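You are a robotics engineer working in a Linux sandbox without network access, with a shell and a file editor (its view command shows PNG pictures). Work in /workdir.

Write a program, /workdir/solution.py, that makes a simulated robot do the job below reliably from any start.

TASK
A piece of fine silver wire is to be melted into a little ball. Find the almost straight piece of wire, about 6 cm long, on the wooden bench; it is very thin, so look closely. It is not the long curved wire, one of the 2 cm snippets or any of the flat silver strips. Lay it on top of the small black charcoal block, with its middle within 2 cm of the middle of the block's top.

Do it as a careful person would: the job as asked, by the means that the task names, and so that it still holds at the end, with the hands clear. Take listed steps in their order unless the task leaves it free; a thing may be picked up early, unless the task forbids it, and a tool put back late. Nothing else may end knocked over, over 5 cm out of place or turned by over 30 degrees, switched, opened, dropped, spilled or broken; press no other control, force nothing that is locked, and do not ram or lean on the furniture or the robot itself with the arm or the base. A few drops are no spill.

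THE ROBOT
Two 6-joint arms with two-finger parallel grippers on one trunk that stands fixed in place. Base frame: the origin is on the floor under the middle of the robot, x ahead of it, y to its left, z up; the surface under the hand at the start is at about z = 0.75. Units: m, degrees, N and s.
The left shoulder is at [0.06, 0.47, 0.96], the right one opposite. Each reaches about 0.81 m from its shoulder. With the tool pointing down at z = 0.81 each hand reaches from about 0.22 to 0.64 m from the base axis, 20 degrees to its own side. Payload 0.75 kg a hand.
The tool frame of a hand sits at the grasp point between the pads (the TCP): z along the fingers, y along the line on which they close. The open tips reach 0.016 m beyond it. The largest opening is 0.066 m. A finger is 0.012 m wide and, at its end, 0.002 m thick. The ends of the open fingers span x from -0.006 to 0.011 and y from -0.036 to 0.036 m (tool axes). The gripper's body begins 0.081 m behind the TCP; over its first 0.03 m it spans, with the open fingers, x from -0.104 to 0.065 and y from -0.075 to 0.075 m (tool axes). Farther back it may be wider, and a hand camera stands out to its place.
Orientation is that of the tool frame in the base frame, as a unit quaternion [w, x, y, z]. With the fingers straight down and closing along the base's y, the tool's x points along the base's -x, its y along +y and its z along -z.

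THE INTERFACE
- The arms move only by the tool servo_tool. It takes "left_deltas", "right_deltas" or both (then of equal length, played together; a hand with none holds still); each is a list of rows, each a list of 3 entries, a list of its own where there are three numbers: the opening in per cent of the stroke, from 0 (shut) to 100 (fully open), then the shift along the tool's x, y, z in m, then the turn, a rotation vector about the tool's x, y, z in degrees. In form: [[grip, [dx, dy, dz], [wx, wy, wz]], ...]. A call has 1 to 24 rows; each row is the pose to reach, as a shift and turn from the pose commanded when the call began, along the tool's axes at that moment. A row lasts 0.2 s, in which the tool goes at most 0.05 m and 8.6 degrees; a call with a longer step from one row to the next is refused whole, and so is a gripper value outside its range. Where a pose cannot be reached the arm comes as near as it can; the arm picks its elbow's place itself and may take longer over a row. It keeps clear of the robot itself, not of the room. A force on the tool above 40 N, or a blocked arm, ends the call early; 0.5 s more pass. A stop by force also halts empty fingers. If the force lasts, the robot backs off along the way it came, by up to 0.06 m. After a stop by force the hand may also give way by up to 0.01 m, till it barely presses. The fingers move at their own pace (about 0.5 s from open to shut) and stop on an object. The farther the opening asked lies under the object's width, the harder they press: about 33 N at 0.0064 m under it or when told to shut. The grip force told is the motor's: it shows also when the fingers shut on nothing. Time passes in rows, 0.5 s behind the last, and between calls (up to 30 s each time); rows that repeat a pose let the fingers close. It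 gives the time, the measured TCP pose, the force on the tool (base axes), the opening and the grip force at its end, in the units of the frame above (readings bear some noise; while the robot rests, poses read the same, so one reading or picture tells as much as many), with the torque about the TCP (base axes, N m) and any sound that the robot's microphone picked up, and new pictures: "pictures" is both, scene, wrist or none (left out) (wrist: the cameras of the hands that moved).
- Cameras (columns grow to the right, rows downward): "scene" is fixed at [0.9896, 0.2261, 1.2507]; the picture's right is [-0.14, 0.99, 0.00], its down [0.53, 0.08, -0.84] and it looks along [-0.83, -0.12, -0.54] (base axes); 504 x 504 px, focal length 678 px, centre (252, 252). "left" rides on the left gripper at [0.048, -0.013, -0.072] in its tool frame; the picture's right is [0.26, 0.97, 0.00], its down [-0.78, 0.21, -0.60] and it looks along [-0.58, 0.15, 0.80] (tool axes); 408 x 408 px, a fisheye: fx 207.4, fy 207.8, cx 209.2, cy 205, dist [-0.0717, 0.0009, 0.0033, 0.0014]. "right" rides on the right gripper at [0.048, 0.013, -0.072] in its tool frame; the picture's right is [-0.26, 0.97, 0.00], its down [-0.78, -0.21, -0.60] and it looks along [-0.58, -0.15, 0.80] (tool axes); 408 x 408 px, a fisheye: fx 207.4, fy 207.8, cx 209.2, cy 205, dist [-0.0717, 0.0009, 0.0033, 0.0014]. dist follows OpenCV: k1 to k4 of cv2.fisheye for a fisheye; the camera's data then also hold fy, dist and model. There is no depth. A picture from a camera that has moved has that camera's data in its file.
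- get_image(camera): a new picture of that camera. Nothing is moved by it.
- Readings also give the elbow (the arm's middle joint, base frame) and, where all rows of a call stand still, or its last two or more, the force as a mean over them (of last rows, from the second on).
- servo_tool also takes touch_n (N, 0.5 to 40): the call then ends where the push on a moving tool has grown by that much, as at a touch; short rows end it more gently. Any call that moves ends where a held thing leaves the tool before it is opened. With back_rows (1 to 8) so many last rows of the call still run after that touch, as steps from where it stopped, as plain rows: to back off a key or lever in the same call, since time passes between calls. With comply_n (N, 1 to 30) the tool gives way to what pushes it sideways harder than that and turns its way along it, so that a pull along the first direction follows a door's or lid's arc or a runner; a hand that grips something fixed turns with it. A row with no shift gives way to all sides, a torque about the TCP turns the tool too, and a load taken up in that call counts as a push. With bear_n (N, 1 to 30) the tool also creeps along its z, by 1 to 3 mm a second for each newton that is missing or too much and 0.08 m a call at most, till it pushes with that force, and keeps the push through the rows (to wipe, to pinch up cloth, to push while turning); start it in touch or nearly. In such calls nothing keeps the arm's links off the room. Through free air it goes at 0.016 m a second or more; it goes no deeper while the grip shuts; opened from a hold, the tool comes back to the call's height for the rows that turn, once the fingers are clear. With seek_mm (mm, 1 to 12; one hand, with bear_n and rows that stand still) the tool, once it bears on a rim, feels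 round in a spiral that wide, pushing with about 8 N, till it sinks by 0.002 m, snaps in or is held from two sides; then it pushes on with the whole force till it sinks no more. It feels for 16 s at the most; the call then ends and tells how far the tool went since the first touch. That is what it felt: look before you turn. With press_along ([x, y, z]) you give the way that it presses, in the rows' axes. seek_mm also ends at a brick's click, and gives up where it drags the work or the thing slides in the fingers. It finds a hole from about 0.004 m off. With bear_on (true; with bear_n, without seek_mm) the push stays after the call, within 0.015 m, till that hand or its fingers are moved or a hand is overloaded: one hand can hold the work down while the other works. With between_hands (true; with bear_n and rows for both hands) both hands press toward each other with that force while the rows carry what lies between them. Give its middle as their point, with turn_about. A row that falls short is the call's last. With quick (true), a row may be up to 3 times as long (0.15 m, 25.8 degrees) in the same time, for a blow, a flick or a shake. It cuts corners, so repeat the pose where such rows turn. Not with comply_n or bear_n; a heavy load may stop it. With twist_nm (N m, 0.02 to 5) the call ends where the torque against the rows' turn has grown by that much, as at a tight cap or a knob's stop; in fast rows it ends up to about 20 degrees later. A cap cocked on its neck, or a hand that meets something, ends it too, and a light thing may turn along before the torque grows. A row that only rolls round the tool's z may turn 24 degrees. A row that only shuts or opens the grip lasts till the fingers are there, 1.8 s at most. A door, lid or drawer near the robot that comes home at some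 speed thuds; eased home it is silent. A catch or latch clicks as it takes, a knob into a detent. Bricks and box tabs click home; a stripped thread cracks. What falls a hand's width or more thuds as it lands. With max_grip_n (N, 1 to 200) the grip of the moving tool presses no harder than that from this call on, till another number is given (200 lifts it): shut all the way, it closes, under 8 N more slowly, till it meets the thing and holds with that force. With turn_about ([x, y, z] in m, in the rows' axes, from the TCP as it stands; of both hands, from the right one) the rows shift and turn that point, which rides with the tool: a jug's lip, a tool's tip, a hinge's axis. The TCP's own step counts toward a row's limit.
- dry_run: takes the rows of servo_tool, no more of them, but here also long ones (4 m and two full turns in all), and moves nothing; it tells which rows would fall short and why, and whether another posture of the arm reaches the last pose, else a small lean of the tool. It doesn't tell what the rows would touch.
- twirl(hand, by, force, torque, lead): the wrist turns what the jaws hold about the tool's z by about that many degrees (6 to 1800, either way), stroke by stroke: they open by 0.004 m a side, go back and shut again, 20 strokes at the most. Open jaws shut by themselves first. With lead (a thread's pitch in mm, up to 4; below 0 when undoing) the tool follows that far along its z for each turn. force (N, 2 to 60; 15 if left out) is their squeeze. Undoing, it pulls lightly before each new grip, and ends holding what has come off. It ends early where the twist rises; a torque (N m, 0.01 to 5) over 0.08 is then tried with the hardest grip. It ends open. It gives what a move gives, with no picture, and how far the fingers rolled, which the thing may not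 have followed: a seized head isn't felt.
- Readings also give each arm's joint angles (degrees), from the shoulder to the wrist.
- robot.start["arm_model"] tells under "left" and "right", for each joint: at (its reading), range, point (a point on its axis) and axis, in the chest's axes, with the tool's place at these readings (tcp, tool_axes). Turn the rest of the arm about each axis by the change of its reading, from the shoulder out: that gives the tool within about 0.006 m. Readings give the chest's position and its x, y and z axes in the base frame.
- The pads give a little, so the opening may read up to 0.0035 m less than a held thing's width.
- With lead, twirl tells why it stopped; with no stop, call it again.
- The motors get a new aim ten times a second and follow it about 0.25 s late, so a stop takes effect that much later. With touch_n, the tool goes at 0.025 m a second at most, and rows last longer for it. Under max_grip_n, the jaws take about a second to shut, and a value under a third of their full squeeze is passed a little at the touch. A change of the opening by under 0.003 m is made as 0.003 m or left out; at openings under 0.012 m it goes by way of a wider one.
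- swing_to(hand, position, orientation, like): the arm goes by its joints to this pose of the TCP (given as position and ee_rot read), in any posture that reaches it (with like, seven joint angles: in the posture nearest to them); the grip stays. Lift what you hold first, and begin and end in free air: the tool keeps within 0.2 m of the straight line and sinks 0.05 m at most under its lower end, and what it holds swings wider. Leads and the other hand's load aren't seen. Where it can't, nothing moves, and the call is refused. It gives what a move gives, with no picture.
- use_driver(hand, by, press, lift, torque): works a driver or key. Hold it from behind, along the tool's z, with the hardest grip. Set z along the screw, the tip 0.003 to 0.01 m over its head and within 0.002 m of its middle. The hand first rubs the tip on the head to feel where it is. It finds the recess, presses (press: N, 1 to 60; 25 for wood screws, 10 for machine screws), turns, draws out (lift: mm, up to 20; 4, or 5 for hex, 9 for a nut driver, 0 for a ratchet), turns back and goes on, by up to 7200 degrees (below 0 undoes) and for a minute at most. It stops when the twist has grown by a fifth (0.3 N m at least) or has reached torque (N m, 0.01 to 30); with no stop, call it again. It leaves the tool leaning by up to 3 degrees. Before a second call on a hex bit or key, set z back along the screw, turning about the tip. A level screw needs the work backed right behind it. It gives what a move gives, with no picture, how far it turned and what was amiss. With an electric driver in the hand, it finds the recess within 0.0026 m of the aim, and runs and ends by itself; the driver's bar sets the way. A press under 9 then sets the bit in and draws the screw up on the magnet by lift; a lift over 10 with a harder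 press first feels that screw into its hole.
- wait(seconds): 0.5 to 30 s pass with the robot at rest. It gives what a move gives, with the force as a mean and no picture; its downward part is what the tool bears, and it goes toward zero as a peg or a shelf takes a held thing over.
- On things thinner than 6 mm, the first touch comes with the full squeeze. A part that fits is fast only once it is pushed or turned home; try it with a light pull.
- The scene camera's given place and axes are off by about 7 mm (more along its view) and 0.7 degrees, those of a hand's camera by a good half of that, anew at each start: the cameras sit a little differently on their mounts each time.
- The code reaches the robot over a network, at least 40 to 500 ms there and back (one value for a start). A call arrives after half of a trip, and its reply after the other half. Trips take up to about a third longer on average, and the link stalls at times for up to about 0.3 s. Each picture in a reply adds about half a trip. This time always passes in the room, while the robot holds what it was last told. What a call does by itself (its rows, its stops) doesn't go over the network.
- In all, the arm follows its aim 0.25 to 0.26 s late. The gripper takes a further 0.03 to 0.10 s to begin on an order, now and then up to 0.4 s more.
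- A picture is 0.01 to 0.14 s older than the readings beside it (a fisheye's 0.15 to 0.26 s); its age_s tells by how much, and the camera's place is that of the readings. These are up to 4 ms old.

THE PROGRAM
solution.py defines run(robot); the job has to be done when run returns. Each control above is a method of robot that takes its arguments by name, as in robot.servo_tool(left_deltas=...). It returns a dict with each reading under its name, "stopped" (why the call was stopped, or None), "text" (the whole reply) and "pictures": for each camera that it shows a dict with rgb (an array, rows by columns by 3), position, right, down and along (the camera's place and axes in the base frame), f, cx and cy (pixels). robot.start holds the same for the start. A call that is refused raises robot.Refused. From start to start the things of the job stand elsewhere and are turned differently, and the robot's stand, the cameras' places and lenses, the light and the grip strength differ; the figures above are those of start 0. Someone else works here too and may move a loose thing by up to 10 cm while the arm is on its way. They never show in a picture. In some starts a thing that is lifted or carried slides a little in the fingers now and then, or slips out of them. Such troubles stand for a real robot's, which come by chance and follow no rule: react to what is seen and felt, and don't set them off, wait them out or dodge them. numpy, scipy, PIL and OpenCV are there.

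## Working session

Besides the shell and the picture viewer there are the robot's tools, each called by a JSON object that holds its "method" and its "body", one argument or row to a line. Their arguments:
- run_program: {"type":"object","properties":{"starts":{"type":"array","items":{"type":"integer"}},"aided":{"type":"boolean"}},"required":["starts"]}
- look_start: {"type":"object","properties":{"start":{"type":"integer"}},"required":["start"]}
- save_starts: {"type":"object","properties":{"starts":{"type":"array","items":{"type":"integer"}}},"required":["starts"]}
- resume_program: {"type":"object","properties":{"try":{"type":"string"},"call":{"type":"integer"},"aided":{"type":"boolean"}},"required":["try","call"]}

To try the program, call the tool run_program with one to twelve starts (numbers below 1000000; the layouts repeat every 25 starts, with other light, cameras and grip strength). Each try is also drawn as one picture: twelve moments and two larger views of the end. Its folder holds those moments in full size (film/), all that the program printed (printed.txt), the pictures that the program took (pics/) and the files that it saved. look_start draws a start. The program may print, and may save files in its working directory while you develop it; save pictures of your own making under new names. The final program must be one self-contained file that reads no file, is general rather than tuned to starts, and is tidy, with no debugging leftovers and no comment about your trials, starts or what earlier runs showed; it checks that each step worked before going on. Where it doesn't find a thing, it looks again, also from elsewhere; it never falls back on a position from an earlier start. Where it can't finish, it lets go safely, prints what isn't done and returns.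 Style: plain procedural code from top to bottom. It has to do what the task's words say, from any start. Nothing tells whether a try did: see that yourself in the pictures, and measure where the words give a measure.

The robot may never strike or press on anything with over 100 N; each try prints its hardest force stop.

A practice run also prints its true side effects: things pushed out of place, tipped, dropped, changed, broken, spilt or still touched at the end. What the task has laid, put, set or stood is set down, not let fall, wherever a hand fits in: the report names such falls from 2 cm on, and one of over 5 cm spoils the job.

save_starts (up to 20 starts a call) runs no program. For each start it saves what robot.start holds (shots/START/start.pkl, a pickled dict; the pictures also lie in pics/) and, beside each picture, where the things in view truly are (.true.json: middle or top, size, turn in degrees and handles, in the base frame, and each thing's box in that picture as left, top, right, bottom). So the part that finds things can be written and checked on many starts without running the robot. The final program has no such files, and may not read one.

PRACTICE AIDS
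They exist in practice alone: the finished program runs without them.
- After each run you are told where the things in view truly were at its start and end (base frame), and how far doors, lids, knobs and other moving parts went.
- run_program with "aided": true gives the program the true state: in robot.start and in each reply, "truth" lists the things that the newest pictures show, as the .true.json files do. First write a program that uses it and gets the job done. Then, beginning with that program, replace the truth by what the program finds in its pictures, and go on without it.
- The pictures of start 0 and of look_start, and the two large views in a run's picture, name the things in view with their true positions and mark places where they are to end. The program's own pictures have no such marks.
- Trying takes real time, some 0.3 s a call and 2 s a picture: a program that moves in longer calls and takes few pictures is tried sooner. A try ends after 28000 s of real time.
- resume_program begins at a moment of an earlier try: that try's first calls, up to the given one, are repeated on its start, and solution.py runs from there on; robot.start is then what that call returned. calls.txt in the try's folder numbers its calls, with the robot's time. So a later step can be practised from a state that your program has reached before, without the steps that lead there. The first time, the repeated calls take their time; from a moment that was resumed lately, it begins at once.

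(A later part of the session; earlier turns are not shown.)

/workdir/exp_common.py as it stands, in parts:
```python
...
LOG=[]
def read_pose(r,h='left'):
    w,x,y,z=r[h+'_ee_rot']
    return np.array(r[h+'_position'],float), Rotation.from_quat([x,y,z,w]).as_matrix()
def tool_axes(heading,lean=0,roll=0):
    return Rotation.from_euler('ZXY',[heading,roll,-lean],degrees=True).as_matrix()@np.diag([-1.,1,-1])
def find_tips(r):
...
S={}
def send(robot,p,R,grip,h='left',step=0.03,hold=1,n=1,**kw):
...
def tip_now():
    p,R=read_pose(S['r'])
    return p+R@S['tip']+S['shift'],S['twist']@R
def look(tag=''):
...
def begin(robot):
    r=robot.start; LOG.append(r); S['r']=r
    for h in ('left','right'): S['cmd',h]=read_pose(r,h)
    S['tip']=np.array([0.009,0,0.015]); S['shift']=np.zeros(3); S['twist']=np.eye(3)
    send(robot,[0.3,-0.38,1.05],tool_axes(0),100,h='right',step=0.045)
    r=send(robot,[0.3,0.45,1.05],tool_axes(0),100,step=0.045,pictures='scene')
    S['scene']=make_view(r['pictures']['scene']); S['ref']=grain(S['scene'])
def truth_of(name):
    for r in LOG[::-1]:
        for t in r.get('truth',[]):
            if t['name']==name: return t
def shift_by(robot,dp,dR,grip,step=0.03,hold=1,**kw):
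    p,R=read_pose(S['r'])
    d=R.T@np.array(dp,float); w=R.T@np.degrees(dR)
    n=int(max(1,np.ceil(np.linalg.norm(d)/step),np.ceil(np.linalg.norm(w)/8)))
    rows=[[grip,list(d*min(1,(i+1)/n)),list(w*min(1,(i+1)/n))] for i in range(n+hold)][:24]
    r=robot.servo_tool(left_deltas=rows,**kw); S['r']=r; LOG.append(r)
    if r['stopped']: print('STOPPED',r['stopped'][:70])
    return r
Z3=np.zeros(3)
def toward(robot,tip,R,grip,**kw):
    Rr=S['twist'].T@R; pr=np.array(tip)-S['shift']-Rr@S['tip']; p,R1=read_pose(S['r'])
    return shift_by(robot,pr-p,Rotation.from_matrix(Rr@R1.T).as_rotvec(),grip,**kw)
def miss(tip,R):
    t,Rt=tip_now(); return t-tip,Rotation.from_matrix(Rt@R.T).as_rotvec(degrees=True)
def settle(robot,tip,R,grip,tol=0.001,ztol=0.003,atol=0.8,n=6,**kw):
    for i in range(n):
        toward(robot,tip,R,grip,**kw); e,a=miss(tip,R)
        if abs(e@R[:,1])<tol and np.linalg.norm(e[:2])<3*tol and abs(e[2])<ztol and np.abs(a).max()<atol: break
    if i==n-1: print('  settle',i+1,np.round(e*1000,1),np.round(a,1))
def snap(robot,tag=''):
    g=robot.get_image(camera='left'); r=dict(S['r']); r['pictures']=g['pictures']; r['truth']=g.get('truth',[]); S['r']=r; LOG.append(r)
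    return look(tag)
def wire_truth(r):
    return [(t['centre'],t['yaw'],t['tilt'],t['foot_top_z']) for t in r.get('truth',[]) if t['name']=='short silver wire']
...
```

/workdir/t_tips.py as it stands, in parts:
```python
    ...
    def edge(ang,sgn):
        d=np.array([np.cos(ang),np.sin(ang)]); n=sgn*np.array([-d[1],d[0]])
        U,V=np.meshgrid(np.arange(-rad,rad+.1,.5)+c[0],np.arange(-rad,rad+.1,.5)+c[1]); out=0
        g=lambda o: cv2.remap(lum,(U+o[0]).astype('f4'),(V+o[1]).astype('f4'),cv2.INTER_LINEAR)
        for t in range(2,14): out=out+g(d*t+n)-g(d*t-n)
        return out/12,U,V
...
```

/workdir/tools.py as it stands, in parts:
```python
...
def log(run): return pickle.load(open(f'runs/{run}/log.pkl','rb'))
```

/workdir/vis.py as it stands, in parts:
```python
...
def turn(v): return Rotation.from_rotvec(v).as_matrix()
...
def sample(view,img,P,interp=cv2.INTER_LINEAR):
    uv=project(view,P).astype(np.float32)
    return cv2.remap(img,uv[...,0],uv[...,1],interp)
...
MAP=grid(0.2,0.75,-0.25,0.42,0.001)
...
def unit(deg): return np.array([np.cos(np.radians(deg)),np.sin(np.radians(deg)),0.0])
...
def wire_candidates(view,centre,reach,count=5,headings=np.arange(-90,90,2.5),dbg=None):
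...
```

```bash
cd /workdir; cat > exp16.py <<'EOF'
import json
def st(r):
    w=wire_truth(r)
    return [round(r['left_finger_gap']*1000,1),r['left_finger_force'],round(r['left_position'][2]*1000-750,1),round(r['left_contact_force'][2]),round(w[0][0][2]*1000-750) if w else None,w[0][2] if w else None]
def down(): return list(read_pose(S['r'])[1].T@[0,0,-1.])
def touch(robot,grip,press):
    for k in range(4):
        z=S['r']['left_position'][2]; r=shift_by(robot,Z3,Z3,grip,hold=5,bear_n=press,press_along=down())
        if z-r['left_position'][2]<0.00025 and r['left_contact_force'][2]>5: break
    return r
def note(**a): open('res.txt','a').write(json.dumps(a,default=lambda x:x.tolist() if hasattr(x,'tolist') else float(x))+'\n')
def print(*a,**k): open('notes.txt','a').write(' '.join(str(x) for x in a)+'\n')
def edge_line(scene):
    lum=sample(scene,np.log(scene['rgb'].astype('f4').mean(2)+6),MAP); wood=sample(scene,scene['wood'].astype('f4'),MAP)
    P=[]
    for j in range(150,500,4):
        w=wood[:200,j]>0.5
        run=np.convolve(w,np.ones(25),'valid')>=24
        if not run.any(): continue
        i=run.argmax()
        if i<6: continue
        g=np.gradient(lum[:,j]); k=i-4+g[i-4:i+4].argmax(); P.append(MAP[k,j,:2])
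    P=np.array(P); f=least_squares(lambda x:x[0]+x[1]*P[:,1]-P[:,0],[np.median(P[:,0]),0],loss='cauchy',f_scale=0.001)
    return f.x
def slide(robot,to,hd,grip,n=3):
    for k in range(n):
        t,Rt=tip_now(); d=np.r_[to[:2]-t[:2],0]; w=Rotation.from_matrix(tool_axes(hd)@Rt.T).as_rotvec()
        if np.linalg.norm(d)<0.0015 and abs(w[2])<0.03: break
        r=shift_by(robot,d,w,grip,step=0.005,hold=1,bear_n=1,press_along=down())
    print('slide',k,np.round(tip_now()[0]-to,4),np.round(miss(to,tool_axes(hd))[1],1),wire_truth(S['r']),S['r']['left_contact_force'])
def trial(robot):
    begin(robot)
    rng=np.random.default_rng(int(S['scene']['rgb'].sum())+SEED)
    r=toward(robot,[0.42,0.05,0.93],tool_axes(-45,10),100,hold=3,pictures='wrist'); t=find_tips(r); S['tip']=t[0]-[0.005,0,0]; look('survey')
    E=edge_line(S['scene']); edge=lambda y:E[0]+E[1]*y; print('edge',E)
    t=truth_of('short silver wire'); c=np.array(t['centre'],float); hd=t['yaw']+23.5
    toward(robot,[c[0],c[1],0.80],tool_axes(hd),60)
    settle(robot,[c[0],c[1],0.78],tool_axes(hd),60,tol=0.005,ztol=0.006,atol=4); v=snap(robot,'hover')
    w=wire_candidates(v,c,0.055,1,hd+np.arange(-8,9,1.))[0]; g=w['at']; dh=w['heading']-hd; hd=w['heading']; off=g-c
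    R=tool_axes(hd)
    settle(robot,[g[0],g[1],0.765],R,9,step=0.01); snap(robot,'low')
    settle(robot,[g[0],g[1],0.755],R,9,step=0.005); touch(robot,9,1)
    slide(robot,g,-90,9)
    mid=np.array([edge(g[1])+0.035,g[1],0.75]); slide(robot,mid,-90,9); snap(robot,'mid')
    end=np.array([edge(g[1])+0.011,g[1],0.75]); slide(robot,end,-90,9)
    slide(robot,end+[0.002,0,0],-45,9); slide(robot,end+[0.002,0,0],0,9); snap(robot,'turned')
    shift_by(robot,[0,0,0.035],Z3,9,step=0.01)
    for n in range(TRIES):
        case=choose(rng,n,False)
        t=truth_of('short silver wire'); flipped=t['tilt']>90
        hd=(t['yaw']+dh+(-23.5 if flipped else 23.5)+90)%180-90; c=np.array(t['centre'])+off
        u=(c[0]-edge(c[1])+0.009)/np.cos(np.radians(hd))
        g=c-unit(hd)*u; R=tool_axes(hd)
        if u>0.029 or abs(hd)>25: note(end='far',u=u,hd=hd); return
        settle(robot,[g[0],g[1],0.765],R,18,step=0.01,max_grip_n=200); snap(robot,'over')
        r=shift_by(robot,Z3,Z3,18,hold=0)
        settle(robot,[g[0],g[1],0.75-case['deep']/1000],R,18,step=0.005,ztol=0.0015); r=S['r']
        out=dict(case=case,tilt=t['tilt'],u=round(u*1000),hd=round(hd),down=st(r))
        if case['pre']!=18: r=shift_by(robot,Z3,Z3,case['pre'],hold=2)
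        r=shift_by(robot,Z3,Z3,0,hold=0,max_grip_n=case['force']); out['shut']=st(r)
        r=shift_by(robot,Z3,Z3,0,hold=3); out['stay']=st(r); p0=read_pose(r)
        r=shift_by(robot,[0,0,0.045],Z3,0,step=0.007,hold=0,pictures='wrist' if n<3 else 'none'); out['up']=st(r)
        wt=wire_truth(r); held=bool(wt and wt[0][0][2]>0.757)
        if held:
            r=robot.wait(seconds=2); S['r']=dict(S['r'],**r); out['wait']=st(r)
            drop=wire_truth(r)[0][0][2]-0.751; z=tip_now()[0][2]-drop
            back=np.array([edge(g[1])-0.009+max(0.021-u,0),g[1],z])
            settle(robot,back+[0,0,0.008],tool_axes(0),0,step=0.005,tol=0.002,atol=3)
            settle(robot,back,tool_axes(0),0,step=0.005,tol=0.002,atol=3,ztol=0.0015); out['set']=st(S['r'])
            r=shift_by(robot,Z3,Z3,12,hold=1,max_grip_n=200); out['open']=st(r)
            r=shift_by(robot,[0,0,0.045],Z3,12,step=0.01,hold=1)
        r=shift_by(robot,Z3,Z3,18,hold=0)
        if not wire_truth(r):
            r=robot.get_image(camera='left'); LOG.append(r)
        lost=not wire_truth(r) or wire_truth(r)[0][0][2]<0.7
        note(held=held,lost=bool(lost),**out)
        if lost: return
        if n>3:
            for x in LOG[60:-3]: x.pop('pictures',None)
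EOF
cat > cases.py <<'EOF'
SEED=3; TRIES=16
def choose(rng,n,flipped):
    pre,force=[(12,6),(12,3),(18,6),(18,200)][rng.integers(4)]
    return dict(pre=pre,force=force,deep=int(rng.choice([6,11])))
EOF
cat vis.py exp_common.py cases.py exp16.py > solution.py
```

```text
(no output)
```

{"method": "run_program", "body": {
  "starts": [3,7],
  "aided": true
}}

```text
start 3: the program ran to its end; ended at 55 s after 35 calls; force stops 0; side effects: none; picture: runs/022_start3/film.png
truly, at the start (base frame, m): short silver wire middle [0.345, -0.005, 0.75], turned -90.0 degrees; charcoal block middle [0.613, 0.098, 0.76], turned 179.0 degrees; silver bezel strip middle [0.328, 0.204, 0.751], turned -90.0 degrees; long silver offcut middle [0.38, 0.231, 0.75], turned -90.0 degrees; first silver bezel strip bend middle [0.336, 0.186, 0.75], turned to 0.0 degrees (shut 0.0, open 80.0); short silver offcut middle [0.394, 0.228, 0.75], turned -90.0 degrees; second silver bezel strip bend middle [0.345, 0.17, 0.75], turned to 0.0 degrees (shut 0.0, open 80.0); brass tweezers middle [0.44, 0.221, 0.755], turned 46.0 degrees; third silver bezel strip bend middle [0.352, 0.154, 0.751], turned to 0.0 degrees (shut 0.0, open 80.0); brass tweezers arm middle [0.439, 0.227, 0.755], turned to -0.0 degrees (shut 0.0, open 4.0); fourth silver bezel strip bend middle [0.358, 0.141, 0.752], turned to 0.0 degrees (shut 0.0, open 80.0); soldering pick middle [0.434, 0.177, 0.754], turned 43.0 degrees; silver star plate middle [0.464, 0.143, 0.75], turned -90.0 degrees; silver star plate middle [0.487, 0.176, 0.75], turned -90.0 degrees; torch igniter button middle [0.585, -0.075, 0.897], slid to -0.0 (shut 0.0, open 0.005); torch gas knob middle [0.585, -0.1,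 0.875], turned to 0.0 degrees (shut 0.0, open 120.0)
truly, at the end (base frame, m): short silver wire middle [0.265, 0.004, 0.75], turned -59.0 degrees; charcoal block middle [0.613, 0.098, 0.76], turned 179.0 degrees; fourth silver bezel strip bend middle [0.358, 0.141, 0.752], turned to 0.0 degrees (shut 0.0, open 80.0); third silver bezel strip bend middle [0.352, 0.154, 0.751], turned to 0.0 degrees (shut 0.0, open 80.0); second silver bezel strip bend middle [0.345, 0.17, 0.75], turned to 0.0 degrees (shut 0.0, open 80.0); soldering pick middle [0.434, 0.177, 0.754], turned 43.0 degrees; silver star plate middle [0.47, 0.115, 0.75], turned -90.0 degrees; silver star plate middle [0.464, 0.143, 0.75], turned -90.0 degrees; long silver offcut middle [0.38, 0.231, 0.75], turned -90.0 degrees; brass tweezers middle [0.44, 0.221, 0.755], turned 46.0 degrees; silver star plate middle [0.487, 0.176, 0.75], turned -90.0 degrees; brass tweezers arm middle [0.439, 0.227, 0.755], turned to -0.0 degrees (shut 0.0, open 4.0); steel bench block middle [0.35, -0.3, 0.76], turned -86.0 degrees; narrow silver ring middle [0.515, -0.18, 0.756], turned -90.0 degrees; blackened silver ring middle [0.51, -0.212, 0.757], turned -90.0 degrees; butane blowtorch middle [0.585, -0.059, 0.821], turned -90.0 degrees
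truly, parts that move: first silver bezel strip bend turns from 0 (shut) to 80 (open) degrees: 0 at the start, 0 to 0 on the way, 0 at the end; second silver bezel strip bend turns from 0 (shut) to 80 (open) degrees: 0 at the start, 0 to 0 on the way, 0 at the end; third silver bezel strip bend turns from 0 (shut) to 80 (open) degrees: 0 at the start, 0 to 0 on the way, 0 at the end; brass tweezers arm turns from 0 (shut) to 4 (open) degrees: -0 at the start, -0 to -0 on the way, -0 at the end; fourth silver bezel strip bend turns from 0 (shut) to 80 (open) degrees: 0 at the start, 0 to 0 on the way, 0 at the end; torch igniter button slides from 0 (shut) to 5 (open) mm: -0 at the start, -0 to -0 on the way, -0 at the end; torch gas knob turns from 0 (shut) to 120 (open) degrees: 0 at the start, 0 to 0 on the way, 0 at the end; third hand jaw turns from 0 (shut) to 10 (open) degrees: -0 at the start, -0 to -0 on the way, -0 at the end

start 7: the program ran to its end; ended at 42 s after 28 calls; force stops 0; side effects: wire short on the floor; picture: runs/022_start7/film.png
truly, at the start (base frame, m): short silver wire middle [0.337, 0.201, 0.75], turned -90.0 degrees; charcoal block middle [0.495, 0.158, 0.76], turned 25.0 degrees; soldering block middle [0.409, 0.556, 0.786], turned -69.0 degrees; third hand jaw middle [0.58, 0.439, 0.826], turned to -0.0 degrees (shut 0.0, open 10.0); long silver offcut middle [0.38, 0.331, 0.75], turned -90.0 degrees; short silver offcut middle [0.394, 0.328, 0.75], turned -90.0 degrees; brass tweezers arm middle [0.439, 0.327, 0.755], turned to -0.0 degrees (shut 0.0, open 4.0); brass tweezers middle [0.44, 0.321, 0.755], turned 46.0 degrees; soldering board middle [0.451, 0.565, 0.771], turned -90.0 degrees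; third hand arm middle [0.59, 0.401, 0.818], turned to 0.0 degrees (shut -25.0, open 50.0); silver bezel strip middle [0.328, 0.304, 0.751], turned -90.0 degrees; wire rack middle [0.443, 0.576, 0.757], turned -90.0 degrees; first silver bezel strip bend middle [0.336, 0.286, 0.75], turned to 0.0 degrees (shut 0.0, open 80.0); soldering pick middle [0.434, 0.277, 0.754], turned 43.0 degrees; third hand swivel middle [0.61, 0.371, 0.818], turned to 0.0 degrees (shut -80.0, open 80.0); second silver bezel strip bend middle [0.345, 0.27, 0.75], turned to 0.0 degrees (shut 0.0, open 80.0)
truly, at the end (base frame, m): charcoal block middle [0.495, 0.158, 0.76], turned 25.0 degrees; third silver bezel strip bend middle [0.352, 0.254, 0.751], turned to 0.0 degrees (shut 0.0, open 80.0); fourth silver bezel strip bend middle [0.358, 0.241, 0.752], turned to 0.0 degrees (shut 0.0, open 80.0); second silver bezel strip bend middle [0.345, 0.27, 0.75], turned to 0.0 degrees (shut 0.0, open 80.0); first silver bezel strip bend middle [0.336, 0.286, 0.75], turned to 0.0 degrees (shut 0.0, open 80.0); silver bezel strip middle [0.328, 0.304, 0.751], turned -90.0 degrees; soldering pick middle [0.434, 0.277, 0.754], turned 43.0 degrees; long silver offcut middle [0.38, 0.331, 0.75], turned -90.0 degrees; short silver offcut middle [0.394, 0.328, 0.75], turned -90.0 degrees; thin silver offcut middle [0.447, 0.186, 0.75], turned -90.0 degrees; brass tweezers middle [0.44, 0.321, 0.755], turned 46.0 degrees; silver star plate middle [0.464, 0.243, 0.75], turned -90.0 degrees; silver star plate middle [0.47, 0.215, 0.75], turned -90.0 degrees; brass tweezers arm middle [0.439, 0.327, 0.755], turned to -0.0 degrees (shut 0.0, open 4.0); silver star plate middle [0.487, 0.276, 0.75],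 turned -90.0 degrees; jewellers hammer middle [0.39, -0.319, 0.762], turned 2.0 degrees
truly, parts that move: third hand jaw turns from 0 (shut) to 10 (open) degrees: -0 at the start, -0 to -0 on the way, -0 at the end; brass tweezers arm turns from 0 (shut) to 4 (open) degrees: -0 at the start, -0 to -0 on the way, -0 at the end; third hand arm turns from -25 (shut) to 50 (open) degrees: 0 at the start, 0 to 0 on the way, 0 at the end; first silver bezel strip bend turns from 0 (shut) to 80 (open) degrees: 0 at the start, 0 to 0 on the way, 0 at the end; third hand swivel turns from -80 (shut) to 80 (open) degrees: 0 at the start, 0 to 0 on the way, 0 at the end; second silver bezel strip bend turns from 0 (shut) to 80 (open) degrees: 0 at the start, 0 to 0 on the way, 0 at the end; torch igniter button slides from 0 (shut) to 5 (open) mm: -0 at the start, -0 to -0 on the way, -0 at the end; torch gas knob turns from 0 (shut) to 120 (open) degrees: 0 at the start, 0 to 0 on the way, 0 at the end
```

```bash
cd /workdir; for d in runs/022_*; do cat $d/notes.txt $d/res.txt | cut -c1-250; done; python3 -c "
import tools,numpy as np
for s in (3,7):
  L=tools.log('022_start%d'%s)
  for i,r in enumerate(L[8:]):
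    w=[(t['centre'],t['yaw'],t['tilt']) for t in r.get('truth',[]) if t['name']=='short silver wire']
    print(i+8,np.round(r['left_position'],3),r['left_finger_gap'],np.round(r['left_contact_force']),w,r.get('tag',''))
"
```

```text
look survey 357 384 shift [ 2.5 -1.7 -4.7] twist [-0.7  0.7  1.2] tip [0.4242 0.0543 0.9372]
edge [ 0.24798497 -0.00031825]
slide 2 [ 0.003  -0.0004  0.001 ] [-0.4 -0.6 -0.2] [([0.345, -0.006, 0.75], -93.0, 0, [0.75, 0.751])] [12.9, -17.7, 5.2]
slide 2 [-0.0147 -0.0044  0.0013] [ 0.1  0.7 -0.5] [([0.271, -0.01, 0.75], -115.0, 0, [0.75, 0.751])] [-2.2, 10.2, 5.2]
slide 2 [-0.0002 -0.0007  0.0009] [-0.4 -0.2  0.1] [([0.264, -0.009, 0.75], -113.0, 0, [0.75, 0.751])] [13.0, -22.6, 5.8]
slide 2 [-0.0027 -0.      0.0008] [0.3 0.2 0.2] [([0.264, -0.004, 0.75], -80.0, 0, [0.75, 0.751])] [-5.2, 7.8, 4.5]
slide 2 [ 0.0004 -0.002   0.0013] [-0.5  0.1  0.4] [([0.266, 0.0, 0.75], -59.0, 2, [0.749, 0.752])] [7.4, -21.0, 6.4]
{"end": "far", "u": 0.02810262534940954, "hd": -34.5}
look survey 328 343 shift [10.5 10.1  1.8] twist [ 0.7  2.4 -0.1] tip [0.4299 0.0595 0.9299]
edge [0.25415085 0.00384902]
slide 1 [0.0009 0.0001 0.0006] [-1.   0.6 -0.1] [([0.337, 0.2, 0.75], -91.0, 0, [0.75, 0.751])] [1.3, -1.6, 5.7]
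slide 2 [-0.     -0.0003  0.0006] [-0.3 -0.3 -0. ] [([0.29, 0.197, 0.75], -113.0, 0, [0.75, 0.751])] [16.8, -6.4, 4.0]
slide 2 [0.0073 0.0004 0.0001] [-0.1  0.2 -0.3] [([0.272, 0.197, 0.75], -113.0, 0, [0.75, 0.751])] [15.5, -7.4, 5.6]
slide 2 [ 0.0026  0.0001 -0.0002] [  0.6  -0.1 -36.1] [([0.27, 0.197, 0.75], -109.0, 0, [0.75, 0.751])] [11.3, -3.9, 8.2]
slide 2 [-0.0128 -0.0037 -0.0001] [ 4.   1.6 -0.9] [([0.235, -0.14, 0.0], 29.0, 0, [0.0, 0.001])] [-6.9, 9.0, 5.3]
{"end": "far", "u": -0.009444228272710922, "hd": 51.5}
8 [ 0.345 -0.009  0.776] 0.0061 [ 6. -8.  4.] [([0.345, -0.005, 0.75], -90.0, 0)] 
9 [ 0.344 -0.008  0.775] 0.0061 [-11.  19.   0.] [([0.345, -0.005, 0.75], -90.0, 0)] 
10 [ 0.345 -0.008  0.775] 0.0061 [-7. 13. -0.] [([0.345, -0.005, 0.75], -90.0, 0)] 
11 [ 0.346 -0.01   0.778] 0.0061 [-8. 14. -2.] [([0.345, -0.005, 0.75], -90.0, 0)] 
12 [ 0.346 -0.01   0.778] 0.0061 [-8. 14. -2.] [([0.345, -0.005, 0.75], -90.0, 0)] low
13 [ 0.347 -0.014  0.779] 0.0061 [ 2. -2.  3.] [([0.345, -0.005, 0.75], -90.0, 0)] 
14 [ 0.344 -0.012  0.772] 0.0061 [ 5. -7.  3.] [([0.345, -0.005, 0.75], -90.0, 0)] 
15 [ 0.344 -0.011  0.77 ] 0.0061 [-8. 15.  3.] [([0.345, -0.005, 0.75], -90.0, 0)] 
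16 [ 0.344 -0.008  0.769] 0.0061 [-6.  9.  4.] [([0.345, -0.005, 0.75], -90.0, 0)] 
17 [ 0.344 -0.008  0.766] 0.0061 [-6.  9.  7.] [([0.345, -0.005, 0.75], -90.0, 0)] 
18 [ 0.344 -0.008  0.766] 0.0061 [-5.  9.  7.] [([0.345, -0.005, 0.75], -90.0, 0)] 
19 [ 0.345 -0.011  0.766] 0.0065 [  8. -15.   8.] [([0.346, -0.005, 0.75], -90.0, 0)] 
20 [ 0.345 -0.011  0.766] 0.0061 [ 13. -19.   6.] [([0.345, -0.006, 0.75], -91.0, 0)] 
21 [ 0.344 -0.011  0.766] 0.0055 [ 13. -18.   5.] [([0.345, -0.006, 0.75], -93.0, 0)] 
22 [ 0.293 -0.007  0.766] 0.0049 [ 16. -16.   7.] [([0.297, -0.009, 0.75], -112.0, 0)] 
23 [ 0.284 -0.009  0.766] 0.0049 [13. -7.  5.] [([0.288, -0.01, 0.75], -113.0, 0)] 
24 [ 0.267 -0.015  0.766] 0.0063 [-2. 10.  5.] [([0.271, -0.01, 0.75], -115.0, 0)] 
25 [ 0.267 -0.015  0.766] 0.0063 [-2. 10.  5.] [([0.271, -0.01, 0.75], -115.0, 0)] mid
26 [ 0.264 -0.014  0.766] 0.0053 [ 12. -22.   5.] [([0.268, -0.01, 0.75], -114.0, 0)] 
27 [ 0.26  -0.011  0.766] 0.0053 [ 13. -23.   6.] [([0.264, -0.009, 0.75], -113.0, 0)] 
28 [ 0.256 -0.006  0.766] 0.0059 [-6. 16.  5.] [([0.257, -0.008, 0.75], -91.0, 0)] 
29 [ 0.265 -0.007  0.766] 0.0061 [-7. 14.  6.] [([0.263, -0.005, 0.75], -82.0, 0)] 
30 [ 0.267 -0.008  0.766] 0.0061 [-5.  8.  4.] [([0.264, -0.004, 0.75], -80.0, 0)] 
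31 [ 0.274 -0.007  0.767] 0.0061 [-4.  8.  4.] [([0.267, -0.004, 0.75], -60.0, 0)] 
32 [ 0.274 -0.007  0.767] 0.0055 [  9. -20.   5.] [([0.266, -0.003, 0.75], -60.0, 1)] 
33 [ 0.274 -0.003  0.767] 0.0065 [  7. -21.   6.] [([0.266, 0.0, 0.75], -59.0, 2)] 
34 [ 0.274 -0.003  0.767] 0.0065 [  7. -21.   6.] [([0.266, 0.0, 0.75], -59.0, 2)] turned
35 [0.271 0.007 0.779] 0.0061 [  5. -14.  -8.] [([0.265, 0.004, 0.75], -59.0, 0)] 
8 [0.335 0.188 0.779] 0.006 [-0.  1.  6.] [([0.337, 0.201, 0.75], -90.0, 0)] 
9 [0.335 0.188 0.779] 0.006 [-0.  1.  6.] [([0.337, 0.201, 0.75], -90.0, 0)] low
10 [0.335 0.187 0.77 ] 0.006 [0. 1. 5.] [([0.337, 0.201, 0.75], -90.0, 0)] 
11 [0.335 0.187 0.767] 0.006 [-0.  0.  6.] [([0.337, 0.201, 0.75], -90.0, 0)] 
12 [0.334 0.187 0.765] 0.006 [ 1.  0. 10.] [([0.337, 0.201, 0.75], -90.0, 0)] 
13 [0.334 0.187 0.765] 0.006 [0. 0. 7.] [([0.337, 0.201, 0.75], -90.0, 0)] 
14 [0.333 0.186 0.765] 0.006 [ 1. -2.  6.] [([0.337, 0.2, 0.75], -91.0, 0)] 
15 [0.294 0.185 0.765] 0.0046 [18. -9.  7.] [([0.303, 0.197, 0.75], -112.0, 0)] 
16 [0.281 0.185 0.765] 0.0046 [17. -6.  4.] [([0.29, 0.197, 0.75], -113.0, 0)] 
17 [0.281 0.185 0.765] 0.0046 [17. -6.  4.] [([0.29, 0.197, 0.75], -113.0, 0)] mid
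18 [0.266 0.185 0.765] 0.0046 [19. -8.  8.] [([0.275, 0.197, 0.75], -113.0, 0)] 
19 [0.264 0.185 0.765] 0.0046 [17. -8.  6.] [([0.273, 0.197, 0.75], -113.0, 0)] 
20 [0.264 0.185 0.765] 0.0046 [16. -7.  6.] [([0.272, 0.197, 0.75], -113.0, 0)] 
21 [0.262 0.185 0.765] 0.0046 [14. -5.  9.] [([0.271, 0.197, 0.75], -110.0, 1)] 
22 [0.262 0.185 0.765] 0.0046 [12. -5.  8.] [([0.27, 0.197, 0.75], -110.0, 0)] 
23 [0.262 0.185 0.765] 0.0046 [11. -4.  8.] [([0.27, 0.197, 0.75], -109.0, 0)] 
24 [0.262 0.185 0.765] 0.0046 [12. -4.  8.] [([0.269, 0.197, 0.75], -108.0, 0)] 
25 [0.26  0.186 0.765] 0.0046 [8. 2. 7.] [([0.268, 0.197, 0.75], -106.0, 0)] 
26 [0.248 0.189 0.765] 0.006 [-7.  9.  5.] [([0.235, -0.14, 0.0], 29.0, 0)] 
27 [0.248 0.189 0.765] 0.006 [-7.  9.  5.] [] turned
28 [0.246 0.195 0.788] 0.006 [ -2.   3. -10.] [] 
```

```bash
cd /workdir; sed -n 18,30p runs/022_start3/calls.txt | cut -c1-260; python3 -c "
import tools,numpy as np
L=tools.log('022_start3')
print(L[24]['text']); print([k for k in L[24]]); print(L[0]['arm_model']['left'])
"
```

```text
18 29.6 s servo_tool
19 31.3 s servo_tool
20 32.5 s servo_tool
21 33.6 s servo_tool
22 37.1 s servo_tool
23 38.6 s servo_tool
24 39.8 s servo_tool
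25 40.0 s get_image
26 41.8 s servo_tool
27 43.2 s servo_tool
28 45.3 s servo_tool
29 46.8 s servo_tool
30 48.1 s servo_tool
clock: 39.8
left_position: [0.2669, -0.0152, 0.7663]
left_ee_rot: [-0.003, 0.72, 0.694, 0.003]
left_contact_force: [-2.2, 10.2, 5.2]
left_torque: [-0.4, -0.22, -0.08]
left_finger_gap: 0.0063
left_finger_force: 0.7
left_joint angles: [67.0, 49.3, 0.0, 69.6, -0.2, 61.6, -25.1]
left_elbow: [0.1639, 0.2249, 1.1109]
right_position: [0.3014, -0.378, 1.0497]
right_ee_rot: [-0.003, 0.001, 1.0, 0.004]
right_contact_force: [2.7, 1.0, 0.0]
right_torque: [-0.03, 0.01, -0.04]
right_finger_gap: 0.0659
right_finger_force: 0.0
right_joint angles: [20.5, -18.9, 0.0, 111.5, 0.6, 87.5, 20.5]
right_elbow: [0.0219, -0.484, 1.2629]
left joints allow a turn about the tool's z of: [150.0, -200.0]
chest position: [0.0001, -0.0001, 0.96]
chest axes: [[1.0, 0.0, 0.0], [0.0, 1.0, 0.0], [0.0, 0.0, 1.0]]
['stopped', 'text', 'clock', 'left_position', 'left_ee_rot', 'left_contact_force', 'left_torque', 'left_finger_gap', 'left_finger_force', 'left_joint angles', 'left_elbow', 'right_position', 'right_ee_rot', 'right_contact_force', 'right_torque', 'right_finger_gap', 'right_finger_force', 'right_joint angles', 'right_elbow', "left joints allow a turn about the tool's z of", 'chest position', 'chest axes', 'truth', 'pictures']
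{'at': [39.44, 5.06, 0.0, 101.62, 0.0, 73.94, 39.35], 'range': [[-175.0, 175.0], [-104.0, 70.0], [0.0, 0.0], [2.0, 178.0], [-175.0, 175.0], [-105.0, 126.0], [-175.0, 175.0]], 'point': [[0.06, 0.47, -0.048], [0.06, 0.47, 0.0], [0.06, 0.47, 0.0], [0.1263, 0.4155, 0.2936], [0.2742, 0.2938, 0.2362], [0.3482, 0.233, 0.2074], [0.3473, 0.2337, 0.1027]], 'axis': [[0.0, 0.0, -1.0], [0.6352, 0.7723, 0.0], [0.0, 0.0, 0.0], [0.6352, 0.7723, 0.0], [-0.7398, 0.6085, 0.2871], [0.6352, 0.7723, -0.0001], [0.0084, -0.0068, 0.9999]], 'slides': [False, False, False, False, False, False, False], 'tcp': [0.3466, 0.2343, 0.0077], 'tool_axes': [[-1.0, 0.0007, 0.0076], [0.0008, 1.0, 0.0068], [-0.0076, 0.0068, -0.9999]]}
```

```bash
cd /workdir; cat > exp17.py <<'EOF'
def down(): return list(read_pose(S['r'])[1].T@[0,0,-1.])
def go(robot,dp,dR,grip,step=0.005,hold=1,**kw):
    p0,R0=S['cmd','left']; p=p0+dp; R=turn(np.radians(dR))@R0
    d=R0.T@np.array(dp,float); w=R0.T@np.array(dR,float)
    n=int(max(1,np.ceil(np.linalg.norm(d)/step),np.ceil(np.linalg.norm(w)/5)))
    rows=[[grip,list(d*min(1,(i+1)/n)),list(w*min(1,(i+1)/n))] for i in range(n+hold)]
    r=robot.servo_tool(left_deltas=rows,**kw); S['cmd','left']=(p,R); r['cmd']=(p,R); r['dp']=np.array(dp); r['dR']=np.array(dR); r['kw']=kw; S['r']=r; LOG.append(r)
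    return r
def trial(robot):
    begin(robot); rng=np.random.default_rng(1)
    send(robot,[0.31,-0.03,0.83],tool_axes(-30),9,step=0.04)
    home=S['cmd','left'][0].copy()
    for i in range(50):
        s=rng.choice([0.002,0.005,0.012]); dp=rng.normal(0,s,3)+0.2*(home-S['cmd','left'][0])
        Rh=Rotation.from_matrix(tool_axes(-30)@S['cmd','left'][1].T).as_rotvec(degrees=True)
        go(robot,dp,rng.normal(0,s*300,3)*(i>20)+0.3*Rh,9)
    send(robot,[0.31,-0.03,0.79],tool_axes(-30),9,step=0.01)
    for i in range(14): go(robot,np.array([0,0,-0.003]),Z3,9)
    for k in range(3):
        for d in ([0,-1,0],[0,1,0],[1,0,0],[-1,0,0]):
            for i in range(5): go(robot,np.array(d)*0.008,Z3,9,step=0.004,**({} if k!=1 else dict(bear_n=1)))
    for i in range(10): go(robot,np.array([0,0,0.003]),Z3,9)
EOF
cat vis.py exp_common.py exp17.py > solution.py
```

```text
(no output)
```

{"method": "run_program", "body": {
  "starts": [7]
}}

```text
start 7: the program ran to its end; ended at 168 s after 138 calls; force stops 2, the hardest at 40 N; side effects: none; picture: runs/023_start7/film.png
truly, at the start (base frame, m): short silver wire middle [0.337, 0.201, 0.75], turned -90.0 degrees; charcoal block middle [0.495, 0.158, 0.76], turned 25.0 degrees; soldering block middle [0.409, 0.556, 0.786], turned -69.0 degrees; third hand jaw middle [0.58, 0.439, 0.826], turned to -0.0 degrees (shut 0.0, open 10.0); long silver offcut middle [0.38, 0.331, 0.75], turned -90.0 degrees; short silver offcut middle [0.394, 0.328, 0.75], turned -90.0 degrees; brass tweezers arm middle [0.439, 0.327, 0.755], turned to -0.0 degrees (shut 0.0, open 4.0); brass tweezers middle [0.44, 0.321, 0.755], turned 46.0 degrees; soldering board middle [0.451, 0.565, 0.771], turned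 -90.0 degrees; third hand arm middle [0.59, 0.401, 0.818], turned to 0.0 degrees (shut -25.0, open 50.0); silver bezel strip middle [0.328, 0.304, 0.751], turned -90.0 degrees; wire rack middle [0.443, 0.576, 0.757], turned -90.0 degrees; first silver bezel strip bend middle [0.336, 0.286, 0.75], turned to 0.0 degrees (shut 0.0, open 80.0); soldering pick middle [0.434, 0.277, 0.754], turned 43.0 degrees; third hand swivel middle [0.61, 0.371, 0.818], turned to 0.0 degrees (shut -80.0, open 80.0); second silver bezel strip bend middle [0.345, 0.27, 0.75], turned to 0.0 degrees (shut 0.0, open 80.0)
truly, at the end (base frame, m): short silver wire middle [0.337, 0.201, 0.75], turned -90.0 degrees; charcoal block middle [0.495, 0.158, 0.76], turned 25.0 degrees; steel bench block middle [0.35, -0.2, 0.76], turned -86.0 degrees; narrow silver ring middle [0.515, -0.08, 0.756], turned -90.0 degrees; thin silver offcut middle [0.447, 0.186, 0.75], turned -90.0 degrees; fourth silver bezel strip bend middle [0.358, 0.241, 0.752], turned to 0.0 degrees (shut 0.0, open 80.0); felt tray middle [0.54, -0.13, 0.756], turned -90.0 degrees; third silver bezel strip bend middle [0.352, 0.254, 0.751], turned to 0.0 degrees (shut 0.0, open 80.0); butane blowtorch middle [0.585, 0.041, 0.821], turned -90.0 degrees; silver star plate middle [0.47, 0.215, 0.75], turned -90.0 degrees; second silver bezel strip bend middle [0.345, 0.27, 0.75], turned to 0.0 degrees (shut 0.0, open 80.0); soldering pick middle [0.434, 0.277, 0.754], turned 43.0 degrees; silver star plate middle [0.464, 0.243, 0.75], turned -90.0 degrees; torch igniter button middle [0.585, 0.025, 0.897], slid to -0.0 (shut 0.0, open 0.005); first silver bezel strip bend middle [0.336, 0.286, 0.75], turned to 0.0 degrees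 (shut 0.0, open 80.0); silver bezel strip middle [0.328, 0.304, 0.751], turned -90.0 degrees
truly, parts that move: third hand jaw turns from 0 (shut) to 10 (open) degrees: -0 at the start, -0 to -0 on the way, -0 at the end; brass tweezers arm turns from 0 (shut) to 4 (open) degrees: -0 at the start, -0 to -0 on the way, -0 at the end; third hand arm turns from -25 (shut) to 50 (open) degrees: 0 at the start, 0 to 0 on the way, 0 at the end; first silver bezel strip bend turns from 0 (shut) to 80 (open) degrees: 0 at the start, 0 to 0 on the way, 0 at the end; third hand swivel turns from -80 (shut) to 80 (open) degrees: 0 at the start, 0 to 0 on the way, 0 at the end; second silver bezel strip bend turns from 0 (shut) to 80 (open) degrees: 0 at the start, 0 to 0 on the way, 0 at the end; torch gas knob turns from 0 (shut) to 120 (open) degrees: 0 at the start, 0 to 0 on the way, 0 at the end; fourth silver bezel strip bend turns from 0 (shut) to 80 (open) degrees: 0 at the start, 0 to 0 on the way, 0 at the end
```

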